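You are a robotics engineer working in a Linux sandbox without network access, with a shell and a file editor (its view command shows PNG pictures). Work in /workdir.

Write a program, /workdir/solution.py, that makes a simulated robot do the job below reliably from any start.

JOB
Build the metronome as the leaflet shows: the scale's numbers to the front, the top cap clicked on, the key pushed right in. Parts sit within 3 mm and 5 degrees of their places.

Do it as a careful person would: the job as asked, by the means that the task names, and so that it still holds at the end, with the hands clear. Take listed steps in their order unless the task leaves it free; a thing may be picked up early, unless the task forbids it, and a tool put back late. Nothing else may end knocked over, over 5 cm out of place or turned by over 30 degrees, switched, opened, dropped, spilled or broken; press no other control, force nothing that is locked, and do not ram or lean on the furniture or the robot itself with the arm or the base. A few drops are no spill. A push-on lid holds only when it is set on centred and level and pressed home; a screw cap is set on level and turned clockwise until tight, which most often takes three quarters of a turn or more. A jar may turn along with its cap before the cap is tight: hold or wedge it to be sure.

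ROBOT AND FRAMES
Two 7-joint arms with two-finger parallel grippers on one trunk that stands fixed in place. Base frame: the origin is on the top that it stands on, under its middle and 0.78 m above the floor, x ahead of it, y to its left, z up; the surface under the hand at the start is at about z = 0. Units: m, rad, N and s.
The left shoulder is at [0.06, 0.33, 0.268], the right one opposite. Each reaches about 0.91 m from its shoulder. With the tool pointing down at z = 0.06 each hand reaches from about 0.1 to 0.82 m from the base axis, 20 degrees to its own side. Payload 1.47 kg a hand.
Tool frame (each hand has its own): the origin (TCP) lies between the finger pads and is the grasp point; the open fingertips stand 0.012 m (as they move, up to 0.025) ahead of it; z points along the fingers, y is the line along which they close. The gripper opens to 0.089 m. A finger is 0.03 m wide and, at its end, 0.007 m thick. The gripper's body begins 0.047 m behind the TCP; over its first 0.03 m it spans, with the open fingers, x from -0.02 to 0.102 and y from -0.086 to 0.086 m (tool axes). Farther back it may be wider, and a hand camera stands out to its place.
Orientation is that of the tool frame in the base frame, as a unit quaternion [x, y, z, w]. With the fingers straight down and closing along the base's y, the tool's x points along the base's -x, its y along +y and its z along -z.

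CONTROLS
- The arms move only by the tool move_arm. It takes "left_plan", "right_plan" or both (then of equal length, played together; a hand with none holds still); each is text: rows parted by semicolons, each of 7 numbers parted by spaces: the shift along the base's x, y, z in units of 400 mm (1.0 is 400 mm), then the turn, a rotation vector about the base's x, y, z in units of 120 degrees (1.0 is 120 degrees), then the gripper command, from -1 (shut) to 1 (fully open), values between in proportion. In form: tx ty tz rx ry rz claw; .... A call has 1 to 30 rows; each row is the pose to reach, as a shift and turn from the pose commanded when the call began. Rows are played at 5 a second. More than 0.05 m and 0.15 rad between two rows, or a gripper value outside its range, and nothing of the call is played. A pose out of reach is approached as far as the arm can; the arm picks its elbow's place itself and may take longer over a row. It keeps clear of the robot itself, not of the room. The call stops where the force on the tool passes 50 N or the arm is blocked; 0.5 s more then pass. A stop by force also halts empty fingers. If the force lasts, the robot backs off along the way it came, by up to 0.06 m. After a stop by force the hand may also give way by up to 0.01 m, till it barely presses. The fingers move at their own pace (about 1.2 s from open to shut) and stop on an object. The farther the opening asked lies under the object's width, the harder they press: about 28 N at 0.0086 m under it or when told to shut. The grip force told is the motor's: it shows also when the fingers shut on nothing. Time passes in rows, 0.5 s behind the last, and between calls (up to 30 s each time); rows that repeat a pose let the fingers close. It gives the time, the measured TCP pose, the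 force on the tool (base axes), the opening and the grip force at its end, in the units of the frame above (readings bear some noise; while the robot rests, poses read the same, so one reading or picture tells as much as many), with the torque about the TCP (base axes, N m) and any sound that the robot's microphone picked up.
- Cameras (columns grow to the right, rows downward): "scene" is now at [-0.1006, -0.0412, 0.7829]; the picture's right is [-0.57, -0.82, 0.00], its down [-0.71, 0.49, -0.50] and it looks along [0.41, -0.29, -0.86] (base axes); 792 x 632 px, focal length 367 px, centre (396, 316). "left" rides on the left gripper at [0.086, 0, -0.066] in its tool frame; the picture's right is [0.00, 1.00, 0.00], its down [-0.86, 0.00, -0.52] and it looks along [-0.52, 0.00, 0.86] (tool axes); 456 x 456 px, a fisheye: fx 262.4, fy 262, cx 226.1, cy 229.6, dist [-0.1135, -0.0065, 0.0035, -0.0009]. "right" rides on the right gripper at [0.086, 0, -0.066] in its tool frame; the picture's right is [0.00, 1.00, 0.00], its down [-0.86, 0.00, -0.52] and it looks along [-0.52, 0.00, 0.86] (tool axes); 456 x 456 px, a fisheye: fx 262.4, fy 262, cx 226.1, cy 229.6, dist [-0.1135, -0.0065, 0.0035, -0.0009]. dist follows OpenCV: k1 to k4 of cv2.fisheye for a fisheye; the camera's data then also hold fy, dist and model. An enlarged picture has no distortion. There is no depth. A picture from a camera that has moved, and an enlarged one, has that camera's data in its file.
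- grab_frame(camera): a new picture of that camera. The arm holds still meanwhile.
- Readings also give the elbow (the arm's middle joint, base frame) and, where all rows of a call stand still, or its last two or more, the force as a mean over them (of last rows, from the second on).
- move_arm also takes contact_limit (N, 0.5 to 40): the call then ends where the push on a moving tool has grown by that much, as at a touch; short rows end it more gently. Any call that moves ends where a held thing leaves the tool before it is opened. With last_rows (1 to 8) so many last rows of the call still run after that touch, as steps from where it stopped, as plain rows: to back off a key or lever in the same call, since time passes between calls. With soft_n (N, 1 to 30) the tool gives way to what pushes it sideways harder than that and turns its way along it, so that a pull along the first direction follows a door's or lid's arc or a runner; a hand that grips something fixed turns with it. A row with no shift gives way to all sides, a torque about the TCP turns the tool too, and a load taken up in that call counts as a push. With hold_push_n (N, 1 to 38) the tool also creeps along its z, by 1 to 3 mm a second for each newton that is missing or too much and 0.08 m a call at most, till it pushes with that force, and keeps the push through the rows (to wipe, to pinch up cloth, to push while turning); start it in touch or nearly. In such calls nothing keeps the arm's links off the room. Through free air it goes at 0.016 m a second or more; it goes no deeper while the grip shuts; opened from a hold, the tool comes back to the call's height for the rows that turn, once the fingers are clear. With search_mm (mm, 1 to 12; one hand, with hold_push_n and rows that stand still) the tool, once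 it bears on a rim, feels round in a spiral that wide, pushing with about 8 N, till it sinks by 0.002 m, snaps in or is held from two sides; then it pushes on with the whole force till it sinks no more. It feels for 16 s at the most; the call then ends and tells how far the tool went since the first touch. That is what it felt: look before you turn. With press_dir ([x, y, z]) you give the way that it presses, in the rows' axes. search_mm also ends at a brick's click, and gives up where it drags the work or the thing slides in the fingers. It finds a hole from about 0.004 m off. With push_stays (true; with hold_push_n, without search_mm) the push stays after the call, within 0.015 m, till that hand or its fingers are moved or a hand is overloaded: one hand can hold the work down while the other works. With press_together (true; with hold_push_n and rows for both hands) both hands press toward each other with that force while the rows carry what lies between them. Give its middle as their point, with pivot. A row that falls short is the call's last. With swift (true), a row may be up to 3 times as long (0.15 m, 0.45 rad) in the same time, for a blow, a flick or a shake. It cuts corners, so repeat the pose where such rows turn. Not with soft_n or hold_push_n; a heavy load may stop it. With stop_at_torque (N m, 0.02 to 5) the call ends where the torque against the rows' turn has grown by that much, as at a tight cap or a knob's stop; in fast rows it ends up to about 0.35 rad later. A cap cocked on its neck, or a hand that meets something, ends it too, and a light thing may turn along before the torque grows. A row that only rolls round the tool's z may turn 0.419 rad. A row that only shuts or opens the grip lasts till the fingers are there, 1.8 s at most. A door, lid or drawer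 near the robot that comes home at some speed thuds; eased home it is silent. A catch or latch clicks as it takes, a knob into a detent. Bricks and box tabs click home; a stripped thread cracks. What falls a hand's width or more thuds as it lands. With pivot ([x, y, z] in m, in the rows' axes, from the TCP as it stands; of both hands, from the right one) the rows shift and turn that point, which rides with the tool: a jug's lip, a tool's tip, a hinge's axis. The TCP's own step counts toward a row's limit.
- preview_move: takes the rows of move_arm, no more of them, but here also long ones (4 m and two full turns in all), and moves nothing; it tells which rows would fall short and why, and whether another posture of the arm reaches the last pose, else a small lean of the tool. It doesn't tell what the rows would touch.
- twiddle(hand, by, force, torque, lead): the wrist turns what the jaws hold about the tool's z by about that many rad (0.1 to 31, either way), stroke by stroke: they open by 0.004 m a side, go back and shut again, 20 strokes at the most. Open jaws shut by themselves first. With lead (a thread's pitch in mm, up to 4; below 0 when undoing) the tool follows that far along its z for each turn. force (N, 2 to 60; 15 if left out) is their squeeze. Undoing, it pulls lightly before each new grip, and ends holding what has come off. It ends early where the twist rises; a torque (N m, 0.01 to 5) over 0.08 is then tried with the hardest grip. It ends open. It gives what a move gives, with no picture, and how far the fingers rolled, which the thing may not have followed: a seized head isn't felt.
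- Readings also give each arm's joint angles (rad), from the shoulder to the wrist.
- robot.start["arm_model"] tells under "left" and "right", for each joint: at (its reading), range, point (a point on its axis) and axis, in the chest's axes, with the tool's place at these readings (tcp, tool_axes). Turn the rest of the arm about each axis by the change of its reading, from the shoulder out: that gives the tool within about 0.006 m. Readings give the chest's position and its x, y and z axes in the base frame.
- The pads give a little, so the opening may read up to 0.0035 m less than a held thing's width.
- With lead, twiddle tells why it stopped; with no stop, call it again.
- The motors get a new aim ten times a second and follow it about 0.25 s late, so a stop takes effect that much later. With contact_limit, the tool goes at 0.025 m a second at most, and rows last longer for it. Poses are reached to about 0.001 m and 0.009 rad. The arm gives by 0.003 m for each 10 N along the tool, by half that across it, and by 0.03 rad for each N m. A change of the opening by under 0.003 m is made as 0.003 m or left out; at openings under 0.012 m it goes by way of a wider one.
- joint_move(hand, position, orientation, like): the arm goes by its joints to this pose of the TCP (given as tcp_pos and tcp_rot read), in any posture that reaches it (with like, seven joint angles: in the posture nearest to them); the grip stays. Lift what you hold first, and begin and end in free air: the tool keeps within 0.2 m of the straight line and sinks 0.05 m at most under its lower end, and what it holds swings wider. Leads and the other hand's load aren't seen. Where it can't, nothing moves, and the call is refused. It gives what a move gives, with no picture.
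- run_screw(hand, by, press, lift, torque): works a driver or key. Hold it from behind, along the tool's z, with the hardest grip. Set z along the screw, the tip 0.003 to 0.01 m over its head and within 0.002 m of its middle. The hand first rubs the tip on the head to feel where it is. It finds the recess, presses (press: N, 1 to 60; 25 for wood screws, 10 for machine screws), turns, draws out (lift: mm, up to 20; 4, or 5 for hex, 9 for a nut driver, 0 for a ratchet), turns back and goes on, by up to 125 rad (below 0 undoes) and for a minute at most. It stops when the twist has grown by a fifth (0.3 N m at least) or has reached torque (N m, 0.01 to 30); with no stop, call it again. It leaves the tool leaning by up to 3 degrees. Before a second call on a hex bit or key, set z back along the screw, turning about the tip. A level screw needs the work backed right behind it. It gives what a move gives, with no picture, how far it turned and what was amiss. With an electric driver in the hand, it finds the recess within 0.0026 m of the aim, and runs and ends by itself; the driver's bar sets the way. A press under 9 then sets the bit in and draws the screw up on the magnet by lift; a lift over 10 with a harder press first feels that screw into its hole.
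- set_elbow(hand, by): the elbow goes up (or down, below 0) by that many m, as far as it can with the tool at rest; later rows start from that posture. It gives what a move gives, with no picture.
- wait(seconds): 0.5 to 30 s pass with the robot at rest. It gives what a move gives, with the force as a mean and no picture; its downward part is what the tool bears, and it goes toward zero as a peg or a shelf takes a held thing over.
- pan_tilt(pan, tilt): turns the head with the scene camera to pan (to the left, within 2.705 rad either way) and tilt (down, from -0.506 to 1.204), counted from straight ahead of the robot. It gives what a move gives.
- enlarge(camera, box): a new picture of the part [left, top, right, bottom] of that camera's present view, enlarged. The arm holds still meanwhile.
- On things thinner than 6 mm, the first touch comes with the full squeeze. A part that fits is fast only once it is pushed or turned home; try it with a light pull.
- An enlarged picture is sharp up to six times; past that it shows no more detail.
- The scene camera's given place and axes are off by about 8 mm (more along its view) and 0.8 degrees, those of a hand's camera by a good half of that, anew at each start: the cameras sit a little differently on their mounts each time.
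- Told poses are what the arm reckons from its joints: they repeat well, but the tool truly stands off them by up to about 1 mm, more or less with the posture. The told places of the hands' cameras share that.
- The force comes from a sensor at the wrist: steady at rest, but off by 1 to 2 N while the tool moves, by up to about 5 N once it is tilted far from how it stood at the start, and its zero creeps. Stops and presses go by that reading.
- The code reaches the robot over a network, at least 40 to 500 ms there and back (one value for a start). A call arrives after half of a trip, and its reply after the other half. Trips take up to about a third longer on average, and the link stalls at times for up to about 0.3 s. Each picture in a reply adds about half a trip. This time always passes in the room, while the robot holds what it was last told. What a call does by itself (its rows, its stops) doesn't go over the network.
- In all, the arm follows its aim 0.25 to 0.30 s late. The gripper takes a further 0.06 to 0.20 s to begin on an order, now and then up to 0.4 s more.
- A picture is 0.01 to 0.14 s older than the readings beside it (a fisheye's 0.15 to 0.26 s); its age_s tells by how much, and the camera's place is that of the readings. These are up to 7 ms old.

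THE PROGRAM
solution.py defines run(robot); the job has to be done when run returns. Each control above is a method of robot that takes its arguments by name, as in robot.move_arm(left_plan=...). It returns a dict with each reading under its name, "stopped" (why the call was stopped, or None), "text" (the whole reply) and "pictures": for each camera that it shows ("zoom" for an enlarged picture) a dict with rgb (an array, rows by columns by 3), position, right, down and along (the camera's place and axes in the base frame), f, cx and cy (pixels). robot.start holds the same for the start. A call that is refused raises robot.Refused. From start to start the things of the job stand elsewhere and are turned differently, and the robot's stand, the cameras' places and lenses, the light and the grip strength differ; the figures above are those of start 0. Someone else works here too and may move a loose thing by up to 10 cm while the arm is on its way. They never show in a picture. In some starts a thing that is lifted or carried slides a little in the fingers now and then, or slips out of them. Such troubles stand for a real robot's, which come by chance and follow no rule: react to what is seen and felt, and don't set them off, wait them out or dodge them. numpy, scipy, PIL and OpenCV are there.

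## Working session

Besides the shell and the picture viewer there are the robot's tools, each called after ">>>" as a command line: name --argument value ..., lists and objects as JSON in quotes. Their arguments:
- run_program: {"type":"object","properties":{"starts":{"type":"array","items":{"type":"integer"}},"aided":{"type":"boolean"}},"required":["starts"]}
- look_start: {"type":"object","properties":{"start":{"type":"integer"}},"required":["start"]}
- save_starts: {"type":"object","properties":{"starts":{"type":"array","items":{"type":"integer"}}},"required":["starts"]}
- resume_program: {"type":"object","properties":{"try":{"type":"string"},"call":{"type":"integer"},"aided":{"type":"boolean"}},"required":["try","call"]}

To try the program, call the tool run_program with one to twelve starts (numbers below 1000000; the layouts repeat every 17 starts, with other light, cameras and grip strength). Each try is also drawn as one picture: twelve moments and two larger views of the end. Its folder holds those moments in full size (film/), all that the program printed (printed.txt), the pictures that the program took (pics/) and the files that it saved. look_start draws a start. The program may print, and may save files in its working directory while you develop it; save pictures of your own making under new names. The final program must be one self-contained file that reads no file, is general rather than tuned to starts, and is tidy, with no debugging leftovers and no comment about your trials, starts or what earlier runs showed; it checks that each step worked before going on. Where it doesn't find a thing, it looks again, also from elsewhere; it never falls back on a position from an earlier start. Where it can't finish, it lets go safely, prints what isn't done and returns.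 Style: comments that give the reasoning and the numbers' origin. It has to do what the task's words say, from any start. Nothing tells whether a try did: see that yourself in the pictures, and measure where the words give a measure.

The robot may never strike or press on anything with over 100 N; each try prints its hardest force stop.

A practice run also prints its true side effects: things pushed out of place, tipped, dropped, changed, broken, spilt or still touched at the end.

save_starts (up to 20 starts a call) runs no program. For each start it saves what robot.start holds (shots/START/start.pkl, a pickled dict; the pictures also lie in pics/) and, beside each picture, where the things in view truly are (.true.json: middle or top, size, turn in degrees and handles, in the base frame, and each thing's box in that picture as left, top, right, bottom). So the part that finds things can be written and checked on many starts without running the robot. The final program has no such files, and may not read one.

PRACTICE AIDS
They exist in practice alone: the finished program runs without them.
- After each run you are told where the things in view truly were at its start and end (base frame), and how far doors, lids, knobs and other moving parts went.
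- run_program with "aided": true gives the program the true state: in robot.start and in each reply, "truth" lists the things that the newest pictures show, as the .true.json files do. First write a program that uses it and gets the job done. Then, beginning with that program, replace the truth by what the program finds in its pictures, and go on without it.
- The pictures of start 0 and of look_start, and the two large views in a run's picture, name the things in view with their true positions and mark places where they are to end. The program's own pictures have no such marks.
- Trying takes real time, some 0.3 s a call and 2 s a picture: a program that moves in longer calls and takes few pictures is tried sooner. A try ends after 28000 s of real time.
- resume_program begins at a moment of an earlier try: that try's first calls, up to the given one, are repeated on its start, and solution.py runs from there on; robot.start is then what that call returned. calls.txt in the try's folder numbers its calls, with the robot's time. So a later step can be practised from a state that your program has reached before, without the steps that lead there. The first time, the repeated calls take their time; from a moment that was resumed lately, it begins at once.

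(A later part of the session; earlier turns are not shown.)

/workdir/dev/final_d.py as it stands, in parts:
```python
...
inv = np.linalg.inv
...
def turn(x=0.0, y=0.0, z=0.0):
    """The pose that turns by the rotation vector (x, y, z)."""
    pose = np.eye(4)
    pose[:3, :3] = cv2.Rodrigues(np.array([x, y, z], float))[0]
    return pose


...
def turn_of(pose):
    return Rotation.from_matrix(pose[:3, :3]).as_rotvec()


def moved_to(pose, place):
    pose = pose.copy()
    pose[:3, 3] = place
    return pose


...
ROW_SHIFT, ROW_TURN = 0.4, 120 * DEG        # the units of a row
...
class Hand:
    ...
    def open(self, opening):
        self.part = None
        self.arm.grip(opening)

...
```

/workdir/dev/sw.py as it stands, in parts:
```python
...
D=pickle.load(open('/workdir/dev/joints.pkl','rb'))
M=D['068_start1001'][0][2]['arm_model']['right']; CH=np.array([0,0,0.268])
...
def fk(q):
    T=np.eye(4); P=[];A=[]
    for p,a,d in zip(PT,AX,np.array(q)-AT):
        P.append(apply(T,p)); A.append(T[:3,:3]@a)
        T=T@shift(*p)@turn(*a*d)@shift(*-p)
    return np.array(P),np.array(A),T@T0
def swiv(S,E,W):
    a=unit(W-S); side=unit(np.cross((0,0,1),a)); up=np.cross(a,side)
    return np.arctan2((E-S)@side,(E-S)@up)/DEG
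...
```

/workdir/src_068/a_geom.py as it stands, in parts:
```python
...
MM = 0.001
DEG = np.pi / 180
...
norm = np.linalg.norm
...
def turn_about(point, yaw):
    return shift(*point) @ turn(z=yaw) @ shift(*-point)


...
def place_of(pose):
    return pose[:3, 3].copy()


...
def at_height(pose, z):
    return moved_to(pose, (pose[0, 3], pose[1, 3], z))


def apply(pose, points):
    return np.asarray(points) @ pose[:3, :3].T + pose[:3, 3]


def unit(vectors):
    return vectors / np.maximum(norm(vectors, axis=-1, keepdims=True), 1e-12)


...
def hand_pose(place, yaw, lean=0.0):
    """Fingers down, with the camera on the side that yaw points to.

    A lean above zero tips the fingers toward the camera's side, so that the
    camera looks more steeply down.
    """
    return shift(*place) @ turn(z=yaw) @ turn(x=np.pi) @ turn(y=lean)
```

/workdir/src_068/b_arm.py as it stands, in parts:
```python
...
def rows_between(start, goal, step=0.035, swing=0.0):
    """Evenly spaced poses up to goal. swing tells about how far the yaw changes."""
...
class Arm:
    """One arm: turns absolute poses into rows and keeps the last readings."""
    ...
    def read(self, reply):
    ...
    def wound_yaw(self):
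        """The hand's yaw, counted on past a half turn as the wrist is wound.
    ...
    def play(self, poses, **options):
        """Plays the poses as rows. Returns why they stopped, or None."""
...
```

```bash
cd /workdir && cat > dev/x_elbow2.py <<'E'
def run(robot):
    def show(n,r): print(n,r['t'],r['right_elbow'],r['right_joint angles'],r['right_tcp_pos'],r['stopped'],[l[:90] for l in r['text'].split('\n') if 'leant' in l or 'reach' in l])
    arm=Arm(robot,'right'); show('start',robot.start)
    def up():
        for k in range(2):
            arm.read(robot.set_elbow(hand='right',by=0.2)); show('up',arm.reply)
    def yaw(by):
        arm.play(rows_between(arm.aim,turn_about(place_of(arm.aim),by*DEG)@arm.aim,swing=by*DEG)); show('yaw %d'%by,arm.reply)
    up(); yaw(60); up(); yaw(57); up(); yaw(50); up(); yaw(-80); up(); yaw(-87); up(); yaw(-115); up(); yaw(115); yaw(117); up()
E
cat src/a_geom.py src/b_arm.py dev/x_elbow2.py > solution.py
```

```text
(no output)
```

>>> resume_program --try "069_start3016" --call 227

```text
start 3016: the program ran to its end; ended at 508 s after 24 calls; force stops 0; side effects: none; picture: runs/071_start3016/film.png
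truly, at the start (base frame, m): clockwork movement middle [0.22, -0.185, 0.028], turned -82.0 degrees; tempo scale middle [0.309, -0.175, 0.083], turned -90.0 degrees; pendulum rod middle [0.302, -0.103, 0.086], turned -90.0 degrees; sliding weight middle [0.312, -0.214, 0.016], turned -173.0 degrees; pyramid case middle [0.216, -0.479, 0.1], turned 80.0 degrees; winding key middle [0.211, -0.601, 0.022], turned -90.0 degrees; top cap middle [0.296, -0.595, 0.022], turned -90.0 degrees; battery tester middle [0.587, 0.049, 0.563], turned 2.0 degrees; rechargeable battery middle [0.562, 0.127, 0.547], turned -75.0 degrees; mug middle [0.588, -0.119, 0.588], turned -95.0 degrees; desk calculator seven button middle [0.546, -0.265, 0.561], slid to -0.0 (shut 0.0, open 0.003); desk calculator eight button middle [0.572, -0.26, 0.561], slid to -0.0 (shut 0.0, open 0.003); desk calculator nine button middle [0.597, -0.255, 0.561], slid to -0.0 (shut 0.0, open 0.003); desk calculator four button middle [0.551, -0.29, 0.561], slid to -0.0 (shut 0.0, open 0.003); desk calculator middle [0.588, -0.275, 0.549], turned 11.0 degrees; desk calculator five button middle [0.577, -0.285, 0.561], slid to -0.0 (shut 0.0, open 0.003)
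truly, at the end (base frame, m): clockwork movement middle [0.257, -0.309, 0.044], turned -91.0 degrees; tempo scale middle [0.255, -0.309, 0.127], turned -91.0 degrees; pendulum rod middle [0.239, -0.311, 0.115], turned -105.0 degrees; sliding weight middle [0.239, -0.312, 0.135], turned -9.0 degrees; pyramid case middle [0.216, -0.479, 0.1], turned 80.0 degrees; winding key middle [0.211, -0.601, 0.022], turned -90.0 degrees; top cap middle [0.296, -0.595, 0.022], turned -90.0 degrees; leaflet middle [0.45, -0.31, 0.154], turned -90.0 degrees; metronome plinth middle [0.259, -0.31, 0.023], turned -90.0 degrees; project board middle [0.259, -0.31, 0.019], turned -90.0 degrees; rechargeable battery middle [0.562, 0.127, 0.547], turned -75.0 degrees; battery tester middle [0.587, 0.049, 0.563], turned 2.0 degrees; cell phone middle [0.589, 0.025, 0.545], turned -80.0 degrees; desk calculator seven button middle [0.546, -0.265, 0.561], slid to -0.0 (shut 0.0, open 0.003); desk calculator four button middle [0.551, -0.29, 0.561], slid to -0.0 (shut 0.0, open 0.003); desk calculator one button middle [0.556, -0.316, 0.561], slid to -0.0 (shut 0.0, open 0.003)
truly, parts that move: desk calculator seven button slides from 0 (shut) to 3 (open) mm: -0 at the start, -0 to -0 on the way, -0 at the end; desk calculator eight button slides from 0 (shut) to 3 (open) mm: -0 at the start, -0 to -0 on the way, -0 at the end; desk calculator nine button slides from 0 (shut) to 3 (open) mm: -0 at the start, -0 to -0 on the way, -0 at the end; desk calculator four button slides from 0 (shut) to 3 (open) mm: -0 at the start, -0 to -0 on the way, -0 at the end; desk calculator five button slides from 0 (shut) to 3 (open) mm: -0 at the start, -0 to -0 on the way, -0 at the end; ultrasonic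 cleaner start button slides from 0 (shut) to 3 (open) mm: -0 at the start, -0 to -0 on the way, -0 at the end; ultrasonic cleaner lid turns from 0 (shut) to 100 (open) degrees: -0 at the start, -0 to -0 on the way, -0 at the end; desk calculator one button slides from 0 (shut) to 3 (open) mm: -0 at the start, -0 to -0 on the way, -0 at the end
[]
up 479.2 [-0.1619, -0.4341, 0.4368] [0.401, -1.143, -0.161, 2.63, -0.159, 1.616, -2.634] [0.2398, -0.3139, 0.2956] None ['right hand out of reach, approached as far as the arm can: row 1']
up 480.5 [-0.1801, -0.3501, 0.4429] [0.086, -1.121, 0.005, 2.634, 0.0, 1.595, -2.868] [0.2402, -0.3139, 0.2959] None ['right hand out of reach, approached as far as the arm can: row 1']
yaw -80 483.3 [-0.165, -0.2342, 0.4379] [-0.346, -1.134, 0.26, 2.604, 0.199, 1.649, -1.777] [0.2401, -0.3135, 0.2963] None []
up 484.5 [-0.171, -0.2659, 0.4439] [-0.229, -1.112, 0.201, 2.608, 0.143, 1.632, -1.691] [0.2401, -0.3135, 0.2963] None ['right hand out of reach, approached as far as the arm can: row 1']
up 485.7 [-0.175, -0.3141, 0.4512] [-0.044, -1.087, 0.101, 2.611, 0.052, 1.616, -1.557] [0.24, -0.3135, 0.2962] None ['right hand out of reach, approached as far as the arm can: row 1']
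yaw -87 488.7 [-0.1379, -0.181, 0.4321] [-0.572, -1.154, 0.351, 2.574, 0.302, 1.717, -0.431] [0.2398, -0.3131, 0.2967] None []
up 490.1 [-0.1669, -0.3059, 0.4591] [-0.082, -1.052, 0.099, 2.594, 0.08, 1.634, -0.075] [0.24, -0.3134, 0.2957] None ['right hand out of reach, approached as far as the arm can: row 1']
up 491.2 [-0.1678, -0.305, 0.4579] [-0.086, -1.054, 0.099, 2.594, 0.08, 1.634, -0.077] [0.2399, -0.3135, 0.2958] None ['right hand out of reach, approached as far as the arm can: row 1']
yaw -115 495.0 [-0.114, -0.132, 0.4071] [-0.773, -1.25, 0.389, 2.588, 0.412, 1.775, 1.401] [0.2398, -0.3134, 0.296] None []
up 496.4 [-0.1689, -0.252, 0.4419] [-0.291, -1.121, 0.176, 2.615, 0.197, 1.641, 1.761] [0.24, -0.3136, 0.2961] None ['right hand out of reach, approached as far as the arm can: row 1']
up 497.7 [-0.176, -0.303, 0.4469] [-0.096, -1.101, 0.073, 2.62, 0.103, 1.614, 1.902] [0.2399, -0.3135, 0.296] None ['right hand out of reach, approached as far as the arm can: row 1']
yaw 115 501.4 [-0.129, -0.4791, 0.444] [0.607, -1.108, -0.283, 2.583, -0.236, 1.681, 0.412] [0.2402, -0.3135, 0.2962] None []
yaw 117 505.2 [0.0151, -0.6091, 0.361] [1.325, -1.408, -0.485, 2.553, -0.546, 1.948, -1.054] [0.2401, -0.3136, 0.2958] None []
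up 507.1 [-0.1671, -0.4019, 0.447] [0.29, -1.101, -0.082, 2.618, -0.108, 1.616, -1.838] [0.2398, -0.3134, 0.2961] None ['right hand out of reach, approached as far as the arm can: row 1']
up 508.1 [-0.167, -0.4031, 0.4471] [0.293, -1.103, -0.084, 2.618, -0.11, 1.618, -1.836] [0.2397, -0.3137, 0.2963] None ['right hand out of reach, approached as far as the arm can: row 1']
```

```bash
cd /workdir && cp dev/final_d.py solution.py; head -11 runs/071_start3016/printed.txt | cut -c1-130; cat > dev/ikfit.py <<'E'
exec(open('/workdir/dev/sw.py').read())
RNG=np.array(M['range'])
def jac(q):
    P,A,T=fk(q); return np.vstack([np.cross(A,place_of(T)-P).T,A.T]),T
def follow(q,poses,W=np.ones(7),pull=0,rest=np.zeros(7),sub=2):
    q=np.array(q); out=[]
    for G in poses:
        for s in range(sub):
            J,T=jac(q); e=np.r_[place_of(G)-place_of(T),turn_of(G@inv(T))]/(sub-s)
            Ji=W[:,None]*np.linalg.pinv(J*W)
            q=q+Ji@e+(np.eye(7)-Ji@J)@(pull*(rest-q))
        out.append(q)
    return out
def calls(runs):
    for r in runs:
        L=D[r]; b=None
        for i,(n,k,o) in enumerate(L):
            if 'right_elbow' not in o: continue
            if n=='move_arm' and 'right_plan' in k and not o['stopped'] and b:
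                R=np.array([[float(x) for x in row.split()] for row in k['right_plan'].split(';')])
                T=fk(b['right_joint angles'])[2]
                poses=[moved_to(turn(*x[3:6]*ROW_TURN)@T,place_of(T)+x[:3]*ROW_SHIFT) for x in R]
                yield r,i,np.array(b['right_joint angles']),poses,np.array(o['right_joint angles']),o['t']-b['t']
            b=o
def ph(q): P=fk(q)[0]; return swiv(P[0],P[3],P[5])
E
python - <<'E'
exec(open('/workdir/dev/ikfit.py').read())
for r,i,q0,poses,q1,dt in calls(['068_start1001']):
    if len(poses)<5 or i>240: continue
    q=follow(q0,poses)[-1]
    if abs(ph(q1)-ph(q0))>4 or abs(ph(q)-ph(q1))>3: print(i,len(poses),'%.0f -> %.0f  pinv %.0f'%(ph(q0),ph(q1),ph(q)),end=' | ')
E
```

```text
start 463.2 [0.0379, -0.6152, 0.3502] [1.398, -1.443, -0.534, 2.522, -0.546, 1.991, 1.045] [0.2401, -0.3143, 0.2963] None []
up 465.2 [-0.1572, -0.407, 0.457] [0.312, -1.058, -0.124, 2.592, -0.101, 1.639, 0.204] [0.2394, -0.3136, 0.2958] None ['right hand
up 466.2 [-0.1572, -0.407, 0.457] [0.314, -1.059, -0.126, 2.592, -0.103, 1.641, 0.208] [0.2394, -0.3137, 0.2961] None ['right hand
yaw 60 468.6 [-0.1229, -0.491, 0.4389] [0.661, -1.129, -0.284, 2.588, -0.272, 1.691, -0.581] [0.2397, -0.3138, 0.2957] None []
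up 469.9 [-0.16, -0.404, 0.455] [0.304, -1.07, -0.099, 2.602, -0.11, 1.632, -0.836] [0.2397, -0.3138, 0.2955] None ['right hand ou
up 471.0 [-0.16, -0.405, 0.4539] [0.305, -1.07, -0.099, 2.602, -0.11, 1.632, -0.836] [0.2397, -0.3139, 0.2957] None ['right hand o
yaw 57 473.4 [-0.129, -0.492, 0.4309] [0.654, -1.164, -0.267, 2.608, -0.281, 1.677, -1.576] [0.2395, -0.3139, 0.296] None []
up 474.9 [-0.1719, -0.3851, 0.4471] [0.222, -1.103, -0.045, 2.621, -0.075, 1.609, -1.892] [0.2395, -0.3137, 0.2959] None ['right h
up 475.9 [-0.1719, -0.3851, 0.4471] [0.223, -1.103, -0.047, 2.621, -0.075, 1.611, -1.89] [0.2395, -0.3138, 0.2961] None ['right ha
yaw 50 478.1 [-0.1509, -0.4621, 0.4321] [0.515, -1.162, -0.216, 2.625, -0.215, 1.635, -2.552] [0.2398, -0.3139, 0.2958] None []
up 479.2 [-0.1619, -0.4341, 0.4368] [0.401, -1.143, -0.161, 2.63, -0.159, 1.616, -2.634] [0.2398, -0.3139, 0.2956] None ['right ha
6 12 2 -> 67  pinv 66 | 8 20 67 -> -53  pinv -53 | 11 9 -56 -> -10  pinv -10 | 13 11 -10 -> -6  pinv -6 | 15 15 -6 -> 10  pinv 10 | 17 15 10 -> 60  pinv 60 | 21 5 60 -> 39  pinv 40 | 22 5 39 -> 22  pinv 23 | 25 15 23 -> 71  pinv 71 | 30 5 71 -> 63  pinv 63 | 31 15 63 -> -56  pinv -55 | 32 7 -56 -> -80  pinv -80 | 34 12 -80 -> -18  pinv -18 | 36 15 -18 -> 13  pinv 12 | 37 10 13 -> 8  pinv 8 | 40 11 8 -> 1  pinv 1 | 45 5 3 -> 13  pinv 13 | 47 15 11 -> -8  pinv -8 | 59 15 -8 -> 25  pinv 25 | 62 15 25 -> -15  pinv -16 | 63 15 -15 -> -57  pinv -56 | 66 9 -57 -> -20  pinv -20 | 75 8 -20 -> -34  pinv -35 | 79 7 -34 -> -53  pinv -53 | 93 15 -53 -> -6  pinv -5 | 94 13 -6 -> 28  pinv 28 | 96 15 28 -> -18  pinv -17 | 97 15 -18 -> -65  pinv -64 | 101 7 -64 -> -50  pinv -50 | 109 19 -48 -> -52  pinv -51 | 115 15 -53 -> -6  pinv -8 | 116 13 -6 -> 26  pinv 27 | 118 15 26 -> -19  pinv -20 | 119 15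 -19 -> -67  pinv -65 | 123 15 -66 -> -9  pinv -10 | 124 5 -9 -> -3  pinv -4 | 133 10 -4 -> -30  pinv -30 | 137 5 -30 -> -38  pinv -38 | 152 15 -42 -> 8  pinv 7 | 153 5 8 -> 18  pinv 18 | 155 15 18 -> -34  pinv -35 | 156 15 -34 -> -84  pinv -84 | 160 14 -84 -> -20  pinv -21 | 163 6 -20 -> -16  pinv -17 | 169 15 -18 -> -58  pinv -58 | 190 15 -54 -> -1  pinv -1 | 193 15 -1 -> -52  pinv -51 | 194 15 -52 -> -101  pinv -101 | 198 15 -101 -> -83  pinv -83 | 207 15 -79 -> -94  pinv -94 | 208 15 -94 -> -124  pinv -123 | 209 5 -124 -> -129  pinv -129 | 214 13 -132 -> -115  pinv -135 | 227 15 -106 -> -61  pinv -60 | 228 15 -61 -> -16  pinv -17 | 229 10 -16 -> 8  pinv 9 | 231 15 8 -> -37  pinv -36 | 232 15 -37 -> -83  pinv -82 | 235 15 -82 -> -73  pinv -74 | 236 15 -73 -> -29  pinv -29 | 
```

```bash
cd /workdir && cat > dev/guardsim.py <<'E'
exec(open('/workdir/dev/ikfit.py').read())
from multiprocessing import Pool
LIM=float(sys.argv[1])
def elbow(q): P=fk(q)[0]; return P[3]-P[0]
def stray(q): e=elbow(q); return np.hypot(max(e[0],0),e[1])
def up(q):
    G=fk(q)[2]
    for _ in range(60):
        n=np.linalg.svd(jac(q)[0])[2][-1]; g=(elbow(q+n*1e-3)[2]-elbow(q)[2])/1e-3
        if abs(g)<0.025: break
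        q2=follow(q+n*0.08*np.sign(g),[G],sub=1)[0]
        if ((q2<RNG[:,0])&(q2<q)).any() or ((q2>RNG[:,1])&(q2>q)).any(): break
        q=q2
    return q
def one(r):
    q=None; ups=0; bad=[]; worst=(0,); old=0; lim=set()
    for _,i,q0,poses,q1,dt in calls([r]):
        old=max(old,stray(q1))
        if q is None: q=q0
        q=follow(q,rows_between(fk(q)[2],fk(q0)[2],0.01),sub=1)[-1]
        T=fk(q0)[2]; trav=max(norm(place_of(p-T)[:2])+0.1*norm(turn_of(inv(T)@p)) for p in poses)>0.03
        rows,least=poses,0; g=poses[-1]
        on=rows_between(g,at_height(g,max(g[2,3]-0.1,0.03)))*0
        while rows:
            if least:
                s=stray(q); q=up(q); ups+=1
                if stray(q)>s+0.003: bad.append((i,round(s*1e3),round(stray(q)*1e3)))
            Q=follow(q,rows+on,sub=1); k=next((j for j,x in enumerate(Q) if stray(x)>LIM),None) if trav else None
            c=len(rows) if k is None else min(max(min(k,len(rows)-1),least),len(rows))
            for x in Q[:c]:
                worst=max(worst,(round(stray(x)*1e3),i,tuple((elbow(x)/MM).round().astype(int).tolist())))
                lim|={(int(j)+1,i) for j in np.flatnonzero((x<RNG[:,0])|(x>RNG[:,1]))}
            if c: q=Q[c-1]
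            rows,least=rows[c:],4
    return r,'old',round(old*1e3),'ups',ups,'worst',worst,'bad',bad[:3],'lim',sorted(lim)[:3]
with Pool(4) as p:
    for x in p.imap(one,[r for r in D if r>='046' or r[:3]=='031']): print(*x)
E
nproc; time python dev/guardsim.py 0.21
```

```text
2
031_start0 old 279 ups 2 worst (207, 47, (-194, -207, 92)) bad [] lim []
031_start1 old 237 ups 16 worst (285, 257, (44, 281, 88)) bad [] lim [(1, 262), (1, 263), (3, 262)]
031_start2 old 296 ups 13 worst (253, 202, (-22, 253, 155)) bad [] lim [(7, 181), (7, 183), (7, 184)]
031_start3 old 290 ups 14 worst (253, 238, (119, -223, 157)) bad [] lim [(7, 233), (7, 235), (7, 236)]
031_start4 old 238 ups 11 worst (285, 255, (32, 283, 86)) bad [] lim [(1, 260), (1, 261), (3, 260)]
031_start5 old 294 ups 16 worst (253, 257, (0, -253, 157)) bad [] lim [(1, 278), (1, 279), (3, 278)]
031_start6 old 296 ups 10 worst (282, 175, (282, -10, 95)) bad [(196, 208, 213)] lim [(7, 32), (7, 34), (7, 35)]
031_start7 old 292 ups 13 worst (283, 206, (34, 281, 93)) bad [] lim [(1, 211), (1, 212), (3, 211)]
046_start147 old 240 ups 7 worst (250, 226, (-129, -250, 98)) bad [] lim []
046_start232 old 240 ups 9 worst (261, 384, (-97, 261, 105)) bad [] lim [(1, 390), (1, 393), (3, 390)]
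046_start261 old 296 ups 14 worst (260, 278, (-34, -260, 140)) bad [] lim [(7, 31), (7, 33), (7, 34)]
046_start266 old 246 ups 6 worst (225, 283, (-172, -225, 93)) bad [] lim []
046_start326 old 298 ups 12 worst (248, 234, (101, -227, 164)) bad [] lim [(7, 229), (7, 231), (7, 232)]
046_start37 old 298 ups 9 worst (249, 327, (12, -249, 163)) bad [] lim [(3, 379), (3, 382), (7, 379)]
046_start419 old 242 ups 5 worst (267, 263, (-28, -267, 128)) bad [] lim [(7, 263), (7, 265), (7, 266)]
046_start572 old 255 ups 4 worst (245, 250, (-134, -245, 104)) bad [] lim []
048_start1001 old 298 ups 11 worst (259, 308, (-54, 259, 137)) bad [] lim [(1, 314), (1, 317), (3, 314)]
048_start1004 old 298 ups 8 worst (259, 295, (-78, 259, 123)) bad [] lim [(7, 42), (7, 44)]
048_start1010 old 276 ups 2 worst (206, 34, (-209, -206, 51)) bad [] lim []
048_start1012 old 286 ups 9 worst (271, 239, (223, -154, 122)) bad [] lim [(7, 239), (7, 241), (7, 242)]
048_start1013 old 291 ups 8 worst (270, 297, (96, -252, 126)) bad [] lim [(7, 297), (7, 299), (7, 300)]
048_start1014 old 260 ups 2 worst (253, 246, (-113, -253, 108)) bad [] lim []
048_start1015 old 284 ups 14 worst (270, 265, (4, -270, 125)) bad [] lim [(7, 265)]
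048_start1016 old 288 ups 12 worst (262, 309, (-65, 262, 127)) bad [] lim [(1, 315), (1, 318), (3, 315)]
049_start1001 old 297 ups 13 worst (286, 320, (26, 284, 84)) bad [] lim [(1, 325), (1, 326), (1, 328)]
049_start1010 old 294 ups 33 worst (298, 343, (296, -28, 6)) bad [] lim [(1, 348), (1, 349), (1, 351)]
049_start1023 old 289 ups 32 worst (252, 264, (-3, -252, 158)) bad [] lim [(1, 285), (1, 286), (1, 288)]
049_start1031 old 266 ups 151 worst (298, 438, (295, -42, 5)) bad [(318, 209, 257), (351, 203, 231)] lim [(1, 384), (1, 395), (1, 397)]
049_start1048 old 297 ups 25 worst (294, 358, (1, 294, 47)) bad [] lim [(1, 361), (1, 363), (1, 364)]
050_start1001 old 298 ups 25 worst (298, 277, (208, 213, -9)) bad [(268, 281, 292)] lim [(1, 258), (1, 259), (1, 261)]
050_start1004 old 298 ups 10 worst (293, 274, (15, 293, 53)) bad [] lim [(7, 42), (7, 44)]
050_start1010 old 283 ups 32 worst (285, 329, (43, 281, 87)) bad [] lim [(1, 334), (1, 335), (1, 337)]
050_start1023 old 297 ups 13 worst (252, 258, (124, -220, 158)) bad [] lim [(7, 253), (7, 255), (7, 256)]
050_start1031 old 270 ups 13 worst (259, 228, (-96, -259, 112)) bad [] lim [(1, 442), (1, 443), (1, 444)]
050_start1048 old 234 ups 12 worst (292, 266, (66, 284, 59)) bad [] lim [(1, 271), (1, 272), (1, 274)]
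052_start2010 old 297 ups 9 worst (218, 272, (-75, -218, 189)) bad [] lim [(7, 32), (7, 34), (7, 35)]
052_start2013 old 297 ups 14 worst (225, 214, (-89, 225, 174)) bad [] lim []
066_start3007 old 214 ups 1 worst (209, 80, (-184, 209, 104)) bad [] lim []
067_start3007 old 240 ups 1 worst (203, 34, (-138, -203, 168)) bad [] lim []
068_start1001 old 297 ups 19 worst (274, 287, (-34, 274, 111)) bad [] lim [(1, 358), (1, 359), (1, 360)]
068_start1023 old 296 ups 29 worst (267, 519, (-60, 267, 118)) bad [] lim [(7, 331), (7, 333), (7, 334)]
068_start1031 old 242 ups 12 worst (296, 295, (31, 295, 30)) bad [] lim [(1, 304), (1, 305), (1, 306)]
068_start1048 old 241 ups 12 worst (244, 278, (-135, -244, 104)) bad [] lim [(1, 397), (1, 398), (1, 399)]
068_start3002 old 292 ups 24 worst (276, 277, (191, -200, 111)) bad [] lim [(7, 277), (7, 279), (7, 280)]
068_start3007 old 298 ups 53 worst (298, 650, (91, 283, 9)) bad [] lim [(1, 574), (1, 575), (1, 576)]
real	1m24.049s
user	2m41.860s
sys	0m0.546s
```

```bash
cd /workdir && cat > dev/guardsim.py <<'E'
exec(open('/workdir/dev/ikfit.py').read())
from multiprocessing import Pool
MODE=sys.argv[1]
def elbow(q): P=fk(q)[0]; return P[3]-P[0]
def nogo(q):
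    a,l,z=elbow(q)
    return l>(0.04 if a>0.04 else 0.21) or ('c' in MODE and a>-0.08 and z<0.16)
def up(q):
    G=fk(q)[2]; z0=elbow(q)[2]
    for _ in range(60):
        n=np.linalg.svd(jac(q)[0])[2][-1]; g=(elbow(q+n*1e-3)-elbow(q))/1e-3
        if abs(g[2])<0.025 or elbow(q)[2]>z0+0.2: break
        if 'b' in MODE and g[0]*g[2]>0 and elbow(q)[1]<0: break
        q2=follow(q+n*0.08*np.sign(g[2]),[G],sub=1)[0]
        if ((q2<RNG[:,0])&(q2<q)).any() or ((q2>RNG[:,1])&(q2>q)).any(): break
        q=q2
    return q
def one(r):
    q=None; ups=[]; bad=[]; old=[]; lim={}; j1=[0,0]; err=0
    for _,i,q0,poses,q1,dt in calls([r]):
        if nogo(q1): old.append(i)
        if q is None: q=q0
        q=follow(q,rows_between(fk(q)[2],fk(q0)[2],0.01),sub=1)[-1]
        T=fk(q0)[2]; trav=max(norm(place_of(p-T)[:2])+0.1*norm(turn_of(inv(T)@p)) for p in poses)>0.03
        rows,least=poses,0; g=poses[-1]
        on=rows_between(g,at_height(g,max(g[2,3]-0.1,0.03)))*('d' in MODE)
        while rows:
            if least: q=up(q); ups.append(i)
            Q=follow(q,rows+on,sub=1); k=next((j for j,x in enumerate(Q) if nogo(x)),None) if trav else None
            c=len(rows) if k is None else min(max(min(k,len(rows)-1),least),len(rows))
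            for x in Q[:c]:
                if nogo(x): bad.append((i,*(elbow(x)/MM).round().astype(int).tolist()))
                for j in np.flatnonzero((x<RNG[:,0])|(x>RNG[:,1])): lim.setdefault(int(j)+1,i)
                j1=[min(j1[0],x[0]),max(j1[1],x[0])]
            if c: q=Q[c-1]
            rows,least=rows[c:],4
    return r,'old',len(old),'ups',len(ups),ups[:6],'bad',len(bad),max(bad,key=lambda b:b[1]-b[3],default=''),'j1 %.1f %.1f'%tuple(j1),lim or ''
with Pool(2) as p:
    for x in p.imap(one,[r for r in D if (r>='046' or r[:3]=='031') and len(D[r])>150]): print(*x)
E
time python dev/guardsim.py c
```

```text
031_start0 old 0 ups 2 [103, 127] bad 0  j1 -1.5 1.2 {2: 155}
031_start1 old 0 ups 0 [] bad 0  j1 -1.5 0.9 
031_start2 old 3 ups 1 [157] bad 0  j1 -1.5 1.5 
031_start3 old 1 ups 6 [76, 230, 233, 254, 255, 257] bad 4 (254, 10, 220, 200) j1 -1.5 1.2 {7: 233}
031_start4 old 0 ups 3 [32, 38, 71] bad 0  j1 -1.5 1.2 {7: 32}
031_start5 old 2 ups 9 [242, 252, 273, 273, 273, 273] bad 19 (273, 71, 212, 196) j1 -1.5 4.1 {2: 139, 1: 278, 3: 278}
031_start6 old 3 ups 3 [32, 52, 151] bad 0  j1 -1.5 1.8 
031_start7 old 2 ups 5 [32, 60, 107, 124, 138] bad 8 (132, -67, 211, 199) j1 -1.5 1.1 {2: 188}
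046_start147 old 0 ups 2 [226, 291] bad 0  j1 -1.0 1.7 {2: 226}
046_start232 old 1 ups 3 [106, 320, 389] bad 0  j1 -1.5 1.6 {2: 320}
046_start261 old 8 ups 3 [31, 50, 119] bad 0  j1 -1.5 1.2 
046_start266 old 0 ups 1 [344] bad 0  j1 -0.9 1.3 {2: 295}
046_start326 old 5 ups 11 [91, 129, 227, 229, 229, 229] bad 7 (281, 41, 188, 227) j1 -1.2 3.3 {3: 287, 1: 287}
046_start37 old 8 ups 1 [79] bad 0  j1 -1.6 1.0 {7: 43}
046_start419 old 1 ups 4 [43, 87, 263, 330] bad 0  j1 -1.5 1.5 {2: 263}
046_start572 old 1 ups 3 [250, 316, 316] bad 0  j1 -1.0 1.4 
048_start1001 old 18 ups 2 [182, 314] bad 0  j1 -1.5 1.2 
048_start1004 old 4 ups 2 [38, 301] bad 0  j1 -1.5 1.2 {7: 42, 2: 254}
048_start1012 old 3 ups 2 [134, 303] bad 0  j1 -1.5 1.2 
048_start1013 old 22 ups 7 [31, 50, 119, 176, 179, 200] bad 0  j1 -1.5 1.2 {2: 300}
048_start1014 old 1 ups 2 [307, 307] bad 0  j1 -1.5 1.4 {2: 246}
048_start1015 old 3 ups 4 [39, 265, 333, 333] bad 0  j1 -1.5 1.4 {7: 47, 2: 277}
048_start1016 old 4 ups 2 [122, 315] bad 0  j1 -1.5 1.4 {2: 265}
049_start1001 old 21 ups 1 [120] bad 10 (243, -79, -249, 143) j1 -1.5 1.2 {2: 320}
049_start1010 old 9 ups 17 [30, 49, 119, 132, 161, 322] bad 17 (359, -150, 243, 82) j1 -1.5 1.5 {2: 322}
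049_start1023 old 12 ups 13 [53, 89, 315, 407, 410, 439] bad 4 (565, 65, 150, 248) j1 -1.6 3.8 {7: 58, 3: 569, 1: 569}
049_start1031 old 11 ups 265 [286, 318, 318, 318, 318, 318] bad 1227 (361, 234, 0, -184) j1 -1.5 7.7 {3: 310, 7: 310, 4: 310, 6: 310, 1: 311, 2: 359, 5: 513}
049_start1048 old 19 ups 12 [274, 311, 341, 358, 358, 359] bad 4 (358, -159, 239, 80) j1 -1.5 1.3 {2: 477}
050_start1001 old 39 ups 13 [46, 80, 149, 196, 216, 353] bad 9 (354, 56, 150, 251) j1 -1.5 4.3 {3: 359, 1: 359}
050_start1004 old 7 ups 2 [38, 350] bad 0  j1 -1.5 1.1 {7: 42}
050_start1010 old 19 ups 11 [30, 50, 140, 152, 198, 382] bad 0  j1 -1.5 1.2 {7: 161}
050_start1023 old 9 ups 31 [230, 230, 230, 230, 248, 248] bad 126 (277, -35, 296, -7) j1 -1.4 7.1 {1: 222, 3: 222, 7: 253}
050_start1031 old 5 ups 1 [308] bad 0  j1 -1.5 1.3 {2: 228, 7: 329}
050_start1048 old 0 ups 3 [333, 333, 333] bad 3 (333, -68, -261, 126) j1 -1.5 1.3 {2: 251}
052_start2010 old 9 ups 2 [58, 333] bad 0  j1 -1.0 2.4 {2: 283}
052_start2013 old 5 ups 3 [139, 192, 356] bad 0  j1 -1.5 1.3 {2: 293}
068_start1001 old 22 ups 2 [156, 359] bad 0  j1 -1.5 1.2 
068_start1023 old 20 ups 16 [361, 370, 370, 370, 416, 419] bad 15 (434, -93, 245, 141) j1 -1.9 1.2 
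068_start1031 old 2 ups 10 [360, 372, 417, 417, 424, 424] bad 34 (424, 45, 122, 268) j1 -1.5 4.5 {2: 274, 3: 431, 1: 431}
068_start1048 old 2 ups 0 [] bad 0  j1 -1.5 1.3 {2: 282}
068_start3002 old 11 ups 6 [36, 57, 131, 444, 444, 862] bad 3 (444, -100, 237, 150) j1 -1.5 1.2 {7: 381, 2: 556}
068_start3007 old 33 ups 6 [46, 278, 284, 482, 506, 650] bad 3 (44, -200, 220, -11) j1 -1.5 1.2 {7: 96, 2: 578}
real	0m57.436s
user	1m48.139s
sys	0m0.434s
```

```bash
cd /workdir && cat > dev/guardsim2.py <<'E'
exec(open('/workdir/dev/ikfit.py').read())
from multiprocessing import Pool
LIM=float(sys.argv[1])*DEG; H=np.array([-1,0,float(sys.argv[2])]); WR=sys.argv[3]
def elbow(q): P=fk(q)[0]; return P[3]-P[0]
def sag(q):
    P,A,T=fk(q); e=P[3]-P[0]; a=unit((P[5] if WR=='w' else apply(T,(0,0,-0.247)))-P[0])
    u,v=np.cross(a,e),np.cross(a,H); off=np.arctan2(np.cross(u,v)@a,u@v)
    by=max(apply(turn(*a*s),e)[2] for s in np.linspace(0,off,12))-e[2]
    return off,by
def nogo(q): off,by=sag(q); return abs(off)>LIM and by>0.02
def hazard(q):
    a,l,z=elbow(q)
    return max((0.12-np.hypot(a+0.06,l-0.33),'post'),(min(0.19-np.hypot(a-0.33,l-0.24),0.3-z),'lamp'),(min(a,0.12-z),'bench'))
def up(q,by):
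    G=fk(q)[2]; z0=elbow(q)[2]
    for _ in range(60):
        n=np.linalg.svd(jac(q)[0])[2][-1]; g=(elbow(q+n*1e-3)-elbow(q))/1e-3
        if abs(g[2])<0.015 or elbow(q)[2]>z0+by: break
        q2=follow(q+n*0.08*np.sign(g[2]),[G],sub=1)[0]
        if ((q2<RNG[:,0])&(q2<q)).any() or ((q2>RNG[:,1])&(q2>q)).any(): break
        q=q2
    return q
def one(r):
    q=None; ups=[]; bad=[]; old=[]; lim={}; j1=[0,0]; err=0
    for _,i,q0,poses,q1,dt in calls([r]):
        old.append(hazard(q1))
        if q is None: q=q0
        q=follow(q,rows_between(fk(q)[2],fk(q0)[2],0.01),sub=1)[-1]
        T=fk(q0)[2]; trav=max(norm(place_of(p-T)[:2])+0.1*norm(turn_of(inv(T)@p)) for p in poses)>0.03
        rows,least=poses,0
        while rows:
            if least: q=up(q,sag(q)[1]); ups.append(i)
            Q=follow(q,rows,sub=1); k=next((j for j,x in enumerate(Q) if nogo(x)),None) if trav else None
            c=len(rows) if k is None else min(max(min(k,len(rows)-1),least),len(rows))
            for x in Q[:c]:
                bad.append((*hazard(x),i))
                for j in np.flatnonzero((x<RNG[:,0])|(x>RNG[:,1])): lim[int(j)+1]=max(lim.get(int(j)+1,(0,)),(round(float(abs(x[j])),1),i))
                j1=[min(j1[0],x[0]),max(j1[1],x[0])]
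            if c: q=Q[c-1]
            rows,least=rows[c:],4
    return r,'old %.2f %s'%max(old),'ups',len(ups),'new %.2f %s %d'%max(bad),'j1 %.1f %.1f'%tuple(j1),lim or ''
with Pool(2) as p:
    for x in p.imap(one,[r for r in D if (r>='046' or r[:3]=='031') and len(D[r])>150]): print(*x)
E
time python dev/guardsim2.py 50 0.8 t
```

```text
031_start0 old -0.05 post ups 5 new 0.01 post 157 j1 -1.5 1.2 
031_start1 old -0.05 post ups 4 new 0.00 post 161 j1 -1.5 0.8 
031_start2 old 0.01 bench ups 5 new 0.01 post 202 j1 -1.5 1.0 
031_start3 old -0.04 post ups 3 new -0.01 post 76 j1 -1.5 1.0 
031_start4 old -0.05 post ups 6 new -0.01 post 256 j1 -1.5 0.9 {7: (3.3, 35)}
031_start5 old -0.03 bench ups 4 new -0.01 post 240 j1 -1.5 1.0 
031_start6 old -0.00 bench ups 7 new -0.02 post 148 j1 -1.5 1.2 {7: (3.1, 40)}
031_start7 old -0.05 post ups 10 new 0.02 post 206 j1 -1.5 1.1 
046_start147 old -0.06 bench ups 5 new -0.04 post 50 j1 -1.0 1.4 
046_start232 old -0.03 post ups 4 new -0.02 post 387 j1 -1.5 1.7 
046_start261 old 0.06 bench ups 4 new -0.03 post 7 j1 -1.5 1.0 {7: (3.2, 39)}
046_start266 old -0.06 bench ups 7 new 0.04 post 338 j1 -0.9 4.0 {7: (3.1, 295), 3: (3.5, 347), 1: (4.0, 347)}
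046_start326 old 0.01 bench ups 3 new -0.01 post 55 j1 -1.0 1.0 
046_start37 old 0.07 bench ups 6 new 0.00 post 201 j1 -1.5 1.1 {7: (3.6, 43)}
046_start419 old -0.01 post ups 6 new -0.01 post 325 j1 -1.5 1.0 {7: (3.2, 269)}
046_start572 old -0.08 bench ups 2 new -0.01 post 313 j1 -1.1 1.4 
048_start1001 old 0.08 bench ups 5 new 0.01 post 313 j1 -1.5 1.1 
048_start1004 old 0.03 bench ups 5 new -0.02 post 202 j1 -1.5 1.1 {7: (3.4, 42)}
048_start1012 old -0.01 bench ups 3 new -0.03 post 6 j1 -1.5 1.1 
048_start1013 old 0.01 bench ups 6 new -0.01 post 230 j1 -1.5 1.2 
048_start1014 old -0.04 post ups 5 new -0.02 post 6 j1 -1.5 1.2 {7: (3.3, 246)}
048_start1015 old -0.04 post ups 5 new -0.01 post 327 j1 -1.5 1.3 {7: (3.2, 271)}
048_start1016 old -0.01 bench ups 9 new 0.02 post 309 j1 -1.5 1.4 {7: (3.4, 253)}
049_start1001 old 0.15 bench ups 4 new -0.01 post 258 j1 -1.5 1.1 
049_start1010 old 0.07 bench ups 18 new 0.06 post 343 j1 -1.5 1.3 {7: (3.2, 322)}
049_start1023 old 0.04 lamp ups 15 new 0.05 lamp 713 j1 -1.4 1.5 {7: (3.4, 311)}
049_start1031 old 0.06 post ups 14 new 0.05 post 274 j1 -1.5 1.3 {7: (3.2, 532)}
049_start1048 old 0.09 bench ups 23 new 0.05 post 483 j1 -1.5 1.3 {7: (3.5, 388)}
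050_start1001 old 0.19 bench ups 9 new 0.01 post 357 j1 -1.5 4.0 {3: (5.0, 397), 1: (4.0, 410)}
050_start1004 old 0.04 bench ups 5 new -0.01 post 347 j1 -1.5 1.1 {7: (3.4, 42)}
050_start1010 old 0.05 post ups 19 new 0.04 post 329 j1 -1.5 1.1 
050_start1023 old 0.06 bench ups 6 new -0.01 post 248 j1 -1.5 3.8 {3: (4.9, 390), 1: (3.8, 405)}
050_start1031 old 0.01 post ups 8 new 0.00 post 249 j1 -1.5 1.3 {7: (3.2, 331)}
050_start1048 old -0.05 post ups 1 new -0.03 post 6 j1 -1.5 1.2 
052_start2010 old 0.09 bench ups 4 new -0.04 post 53 j1 -1.0 1.1 {7: (3.4, 40)}
052_start2013 old 0.04 bench ups 4 new 0.01 post 192 j1 -1.5 1.2 
068_start1001 old 0.15 bench ups 7 new -0.02 post 229 j1 -1.5 1.1 
068_start1023 old -0.00 bench ups 10 new -0.00 post 577 j1 -1.5 1.1 {7: (3.3, 557)}
068_start1031 old 0.01 post ups 5 new -0.02 post 6 j1 -1.5 1.2 {7: (3.1, 467)}
068_start1048 old 0.01 post ups 1 new 0.03 post 324 j1 -1.5 1.2 {7: (3.1, 343)}
068_start3002 old -0.00 bench ups 9 new -0.00 post 617 j1 -1.5 1.0 {7: (3.2, 393)}
068_start3007 old 0.14 bench ups 12 new -0.02 post 506 j1 -1.5 1.0 
real	1m38.680s
user	3m6.013s
sys	0m0.921s
```

```bash
cd /workdir && cat >> dev/ikfit.py <<'E'
def elbow(q): P=fk(q)[0]; return P[3]-P[0]
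def nul(q):
    n=np.linalg.svd(jac(q)[0])[2][-1]; P=fk(q)[0]
    g=(elbow(q+n*1e-3)-elbow(q))/1e-3
    s=np.sign(np.cross(P[5]-P[0],P[3]-P[0])@g)
    return n*s,g*s
E
python - <<'E'
exec(open('/workdir/dev/ikfit.py').read())
import matplotlib; matplotlib.use('Agg')
E
python - <<'E'
exec(open('/workdir/dev/ikfit.py').read())
R=np.array([0,-1.05,0,2.6,0,1.55,0.85])
for r in ['068_start1001','046_start266','046_start147','046_start572','046_start37','049_start1023']:
    print(r,end=': ')
    for _,i,q0,poses,q1,dt in calls([r]):
        if norm(q1-q0)>1.0: print('%d:%.1f'%(i,nul(q1)[0]@(q1-R)),end=' ')
    print()
show('049_start1023',690,712)
E
```

```text
068_start1001: 6:-0.6 8:-0.6 15:-0.3 17:-0.2 25:-0.2 31:-0.3 34:-0.1 36:0.1 46:0.1 59:0.1 62:0.0 63:-0.1 66:0.3 93:0.1 94:0.1 96:0.1 97:-0.0 115:0.1 116:0.1 118:0.1 119:-0.0 123:0.5 133:0.4 152:0.3 155:0.3 156:0.2 160:0.8 169:0.7 190:0.7 193:0.7 194:0.5 198:0.7 207:0.6 208:0.3 227:0.4 228:0.4 231:0.4 232:0.3 235:0.4 236:0.6 239:0.2 247:0.6 270:0.7 271:0.8 274:0.1 286:-0.1 287:-0.2 289:-0.2 293:-0.3 296:-0.6 350:-0.1 351:0.0 358:0.0 359:-0.1 365:-0.1 366:0.1 
046_start266: 5:-0.4 6:-0.2 8:-0.2 15:0.2 17:0.3 21:0.3 23:0.2 27:0.0 30:0.3 32:-0.2 34:0.0 36:0.0 60:-0.1 63:-0.0 92:-0.1 95:-0.1 99:0.1 128:0.0 130:0.1 134:0.3 143:0.2 164:0.2 166:0.2 170:0.0 188:0.0 190:0.1 194:-0.1 211:-0.1 213:-0.1 217:-0.2 226:-0.2 244:-0.1 246:-0.1 247:-0.2 249:-0.2 260:-0.3 278:-0.2 280:-0.0 283:-0.4 333:-0.3 338:-0.0 343:-0.1 344:-0.3 347:-0.2 
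046_start147: 5:-0.5 6:-0.3 8:-0.3 15:0.1 17:0.2 21:0.2 23:0.1 27:-0.0 30:0.4 49:0.3 52:0.4 82:0.2 85:0.3 89:0.5 116:0.4 118:0.4 122:0.8 131:0.5 152:0.5 154:0.6 158:0.5 167:0.5 186:0.5 188:0.5 191:0.4 194:0.5 202:0.4 221:0.4 223:0.6 226:-0.4 281:-0.3 286:-0.0 291:-0.1 292:-0.3 295:-0.2 
046_start572: 5:-0.6 6:-0.3 8:-0.3 15:-0.0 17:0.1 21:0.2 23:0.0 27:-0.1 30:0.4 49:0.3 52:0.3 82:0.1 85:0.1 86:0.1 89:0.4 117:0.3 119:0.3 123:0.7 132:0.4 153:0.4 155:0.4 159:0.3 178:0.3 180:0.3 184:0.2 193:0.2 211:0.2 213:0.2 216:0.1 227:0.1 245:0.1 247:0.3 250:-0.4 305:-0.3 310:-0.1 315:-0.1 316:-0.3 319:-0.2 
046_start37: 8:-0.6 10:-0.6 17:-0.3 19:-0.2 23:-0.4 25:-0.3 29:-0.4 34:-0.3 36:0.0 38:-0.4 40:-0.5 42:-1.3 43:-0.8 47:-0.2 49:-0.2 57:-0.3 58:-0.4 73:-0.3 76:-0.4 77:-0.6 79:-0.3 109:-0.4 110:-0.5 113:-0.0 141:-0.2 143:-0.3 144:-0.4 147:-0.4 148:0.3 157:0.5 178:0.6 180:0.5 181:0.2 184:0.6 201:0.7 203:0.5 204:0.3 207:0.7 225:0.7 227:0.6 228:0.3 231:0.7 248:0.7 250:0.6 251:0.3 254:0.9 284:1.0 286:0.8 287:0.5 289:1.1 300:1.3 319:1.0 322:-0.6 334:-0.4 373:0.2 378:0.0 379:-0.4 382:0.1 
049_start1023: 6:-0.5 8:-0.5 15:-0.2 17:-0.1 21:-0.2 23:-0.2 27:-0.2 32:0.1 43:0.3 44:0.3 46:0.3 50:0.2 55:0.7 57:0.5 58:-0.1 60:0.6 64:0.3 72:0.2 73:0.0 83:0.1 86:-0.0 87:-0.2 89:0.2 118:0.1 119:-0.1 122:0.6 150:0.4 152:0.3 153:0.1 156:0.3 157:0.2 166:0.3 187:0.3 189:0.2 190:0.1 193:0.5 220:0.5 222:0.4 223:0.3 225:0.7 236:1.0 256:0.8 259:-0.2 280:-0.0 283:-0.0 285:-0.1 290:-0.1 292:0.3 294:-0.0 296:0.3 300:0.3 302:-0.3 304:-1.4 312:-0.6 315:-0.6 317:-0.6 322:-0.7 324:-0.4 326:-0.7 328:-0.4 332:-0.4 334:-1.0 336:-0.2 344:-0.6 346:-0.6 348:-0.6 353:-0.7 355:-0.4 357:-0.7 359:-0.4 363:-0.4 365:-1.0 367:-0.2 375:-0.7 377:-0.6 379:-0.6 384:-0.8 386:-0.5 388:-0.7 390:-0.5 394:-0.7 396:-0.9 398:-0.6 405:-0.8 407:-0.7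 409:-0.7 414:-0.9 416:-0.5 418:-0.8 420:-0.6 424:-0.8 426:-0.9 428:-0.6 437:-0.8 439:-0.7 441:-0.8 444:-0.6 446:-1.0 448:-0.6 450:-0.9 452:-0.7 456:-0.9 458:-1.0 460:-0.9 467:-1.0 469:-0.8 471:-0.8 474:-0.7 476:-1.0 478:-0.7 480:-1.0 482:-0.7 486:-0.9 488:-1.0 490:-0.7 498:-0.9 500:-0.8 502:-0.8 507:-1.0 509:-0.6 511:-0.9 513:-0.7 517:-0.9 519:-1.0 526:-1.2 527:-1.2 529:-0.8 531:-0.8 534:-0.7 536:-1.0 538:-0.7 540:-1.0 542:-0.7 546:-1.0 548:-1.0 550:-0.5 565:-0.5 567:-0.5 569:-0.5 574:-0.7 576:-0.3 578:-0.6 580:-0.3 584:-0.6 586:-0.8 588:-0.4 597:-0.4 599:-0.5 600:-0.6 602:-0.3 605:-0.5 607:-0.4 609:-0.2 614:-0.4 615:-0.9 618:-0.6 619:-0.5 625:-0.9 628:-0.7 633:-0.9 635:-0.9 637:-0.8 638:-0.5 640:-0.9 641:-0.8 644:-0.1 645:0.1 648:-0.1 649:-0.4 652:-3.0 702:-3.0 704:-2.5 
690 mov 1 [ 255 -487   74] 89 40 E [  -2 -442  537] [-23. -22.] [ 0.65 -0.39 -1.66  2.56  0.02  1.12 -2.47]
702 mov 16 [ 270 -487   68] 90 51 E [  74 -524  493] [-28. -28.] [ 1.42 -0.6  -2.16  2.21 -0.2   1.48 -1.82]
704 mov 19 [ 272 -487  279] 90 51 E [  90 -380  560] [-3. -3.] [ 1.07 -0.05 -1.84  1.98  0.14  2.03 -2.08]
709 mov 30 [ 276 -510  224] -46 13 E [ 248 -149  411] [72. 65.] [ 0.93  1.16 -2.16  2.39  0.79  1.85 -0.83]Traceback (most recent call last):
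  File "<stdin>", line 2, in <module>
ModuleNotFoundError: No module named 'matplotlib'
```

```bash
cd /workdir && cat > dev/x_elbow2.py <<'E'
def run(robot):
    arm=Arm(robot,'right')
    def up(*bys):
        for by in bys:
            try: arm.read(robot.set_elbow(hand='right',by=by))
            except robot.Refused as e: print(by,e)
    def yaw(by): arm.play(rows_between(arm.aim,turn_about(place_of(arm.aim),by*DEG)@arm.aim,swing=by*DEG))
    def go(p,y,l): arm.play(rows_between(arm.aim,hand_pose(p,y*DEG,l*DEG),swing=y*DEG-arm.wound_yaw()))
    up(0.005,0.01,0.02,0.02,0.04,0.01,0.01,-0.01,-0.02,-0.03,0.2,-0.02)
    yaw(-120); up(-0.01,-0.02,-0.02,0.02,0.02,0.02,-0.02,0.2)
    yaw(120); up(0.2); yaw(177); up(0.2); yaw(20); up(0.2); yaw(5); yaw(-115)
    go((0.25,-0.33,0.34),90,0); go((0.25,-0.6,0.34),90,0); go((0.25,-0.66,0.2),90,45); go((0.25,-0.66,0.1),90,45)
    up(0.05,0.05,0.1,0.03,-0.03,-0.05,0.2,0.2,-0.03,-0.03,-0.05,0.4)
E
cat src/a_geom.py src/b_arm.py src/c_shape.py src/d_parts.py src/e_vision.py src/f_camera.py dev/x_elbow2.py dev/logger.py > solution.py
```

```text
(no output)
```

>>> resume_program --try "069_start3016" --call 227

```text
start 3016: the program ran to its end; ended at 538 s after 46 calls; force stops 0; side effects: none; picture: runs/072_start3016/film.png
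truly, at the start (base frame, m): clockwork movement middle [0.22, -0.185, 0.028], turned -82.0 degrees; tempo scale middle [0.309, -0.175, 0.083], turned -90.0 degrees; pendulum rod middle [0.302, -0.103, 0.086], turned -90.0 degrees; sliding weight middle [0.312, -0.214, 0.016], turned -173.0 degrees; pyramid case middle [0.216, -0.479, 0.1], turned 80.0 degrees; winding key middle [0.211, -0.601, 0.022], turned -90.0 degrees; top cap middle [0.296, -0.595, 0.022], turned -90.0 degrees; battery tester middle [0.587, 0.049, 0.563], turned 2.0 degrees; rechargeable battery middle [0.562, 0.127, 0.547], turned -75.0 degrees; mug middle [0.588, -0.119, 0.588], turned -95.0 degrees; desk calculator seven button middle [0.546, -0.265, 0.561], slid to -0.0 (shut 0.0, open 0.003); desk calculator eight button middle [0.572, -0.26, 0.561], slid to -0.0 (shut 0.0, open 0.003); desk calculator nine button middle [0.597, -0.255, 0.561], slid to -0.0 (shut 0.0, open 0.003); desk calculator four button middle [0.551, -0.29, 0.561], slid to -0.0 (shut 0.0, open 0.003); desk calculator middle [0.588, -0.275, 0.549], turned 11.0 degrees; desk calculator five button middle [0.577, -0.285, 0.561], slid to -0.0 (shut 0.0, open 0.003)
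truly, at the end (base frame, m): clockwork movement middle [0.257, -0.309, 0.044], turned -91.0 degrees; tempo scale middle [0.255, -0.309, 0.127], turned -91.0 degrees; pendulum rod middle [0.239, -0.311, 0.115], turned -105.0 degrees; sliding weight middle [0.239, -0.312, 0.135], turned -9.0 degrees; pyramid case middle [0.216, -0.479, 0.1], turned 80.0 degrees; winding key middle [0.211, -0.601, 0.022], turned -90.0 degrees; top cap middle [0.296, -0.595, 0.022], turned -90.0 degrees; ultrasonic cleaner start button middle [0.407, -0.72, 0.048], slid to -0.0 (shut 0.0, open 0.003); running medal middle [0.36, -0.83, 0.003], turned 0.0 degrees; ultrasonic cleaner middle [0.478, -0.66, 0.06], turned -90.0 degrees; ultrasonic cleaner lid middle [0.497, -0.66, 0.124], turned to -0.0 degrees (shut 0.0, open 100.0); ink pad middle [0.475, -0.85, 0.008], turned -90.0 degrees; rechargeable battery middle [0.562, 0.127, 0.547], turned -75.0 degrees; denim patch middle [0.263, -0.996, 0.001], its own corners [[0.198, -1.065, 0.001], [0.326, -1.058, 0.005], [0.325, -0.931, 0.001], [0.197, -0.937, 0.001]], 100% lying open; metronome plinth middle [0.259, -0.31, 0.023], turned -90.0 degrees; project board middle [0.259, -0.31, 0.019], turned -90.0 degrees
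truly, parts that move: desk calculator seven button slides from 0 (shut) to 3 (open) mm: -0 at the start, -0 to -0 on the way, -0 at the end; desk calculator eight button slides from 0 (shut) to 3 (open) mm: -0 at the start, -0 to -0 on the way, -0 at the end; desk calculator nine button slides from 0 (shut) to 3 (open) mm: -0 at the start, -0 to -0 on the way, -0 at the end; desk calculator four button slides from 0 (shut) to 3 (open) mm: -0 at the start, -0 to -0 on the way, -0 at the end; desk calculator five button slides from 0 (shut) to 3 (open) mm: -0 at the start, -0 to -0 on the way, -0 at the end; desk calculator one button slides from 0 (shut) to 3 (open) mm: -0 at the start, -0 to -0 on the way, -0 at the end; desk calculator clear button slides from 0 (shut) to 3 (open) mm: -0 at the start, -0 to -0 on the way, -0 at the end; ultrasonic cleaner lid turns from 0 (shut) to 100 (open) degrees: -0 at the start, -0 to -0 on the way, -0 at the end
```

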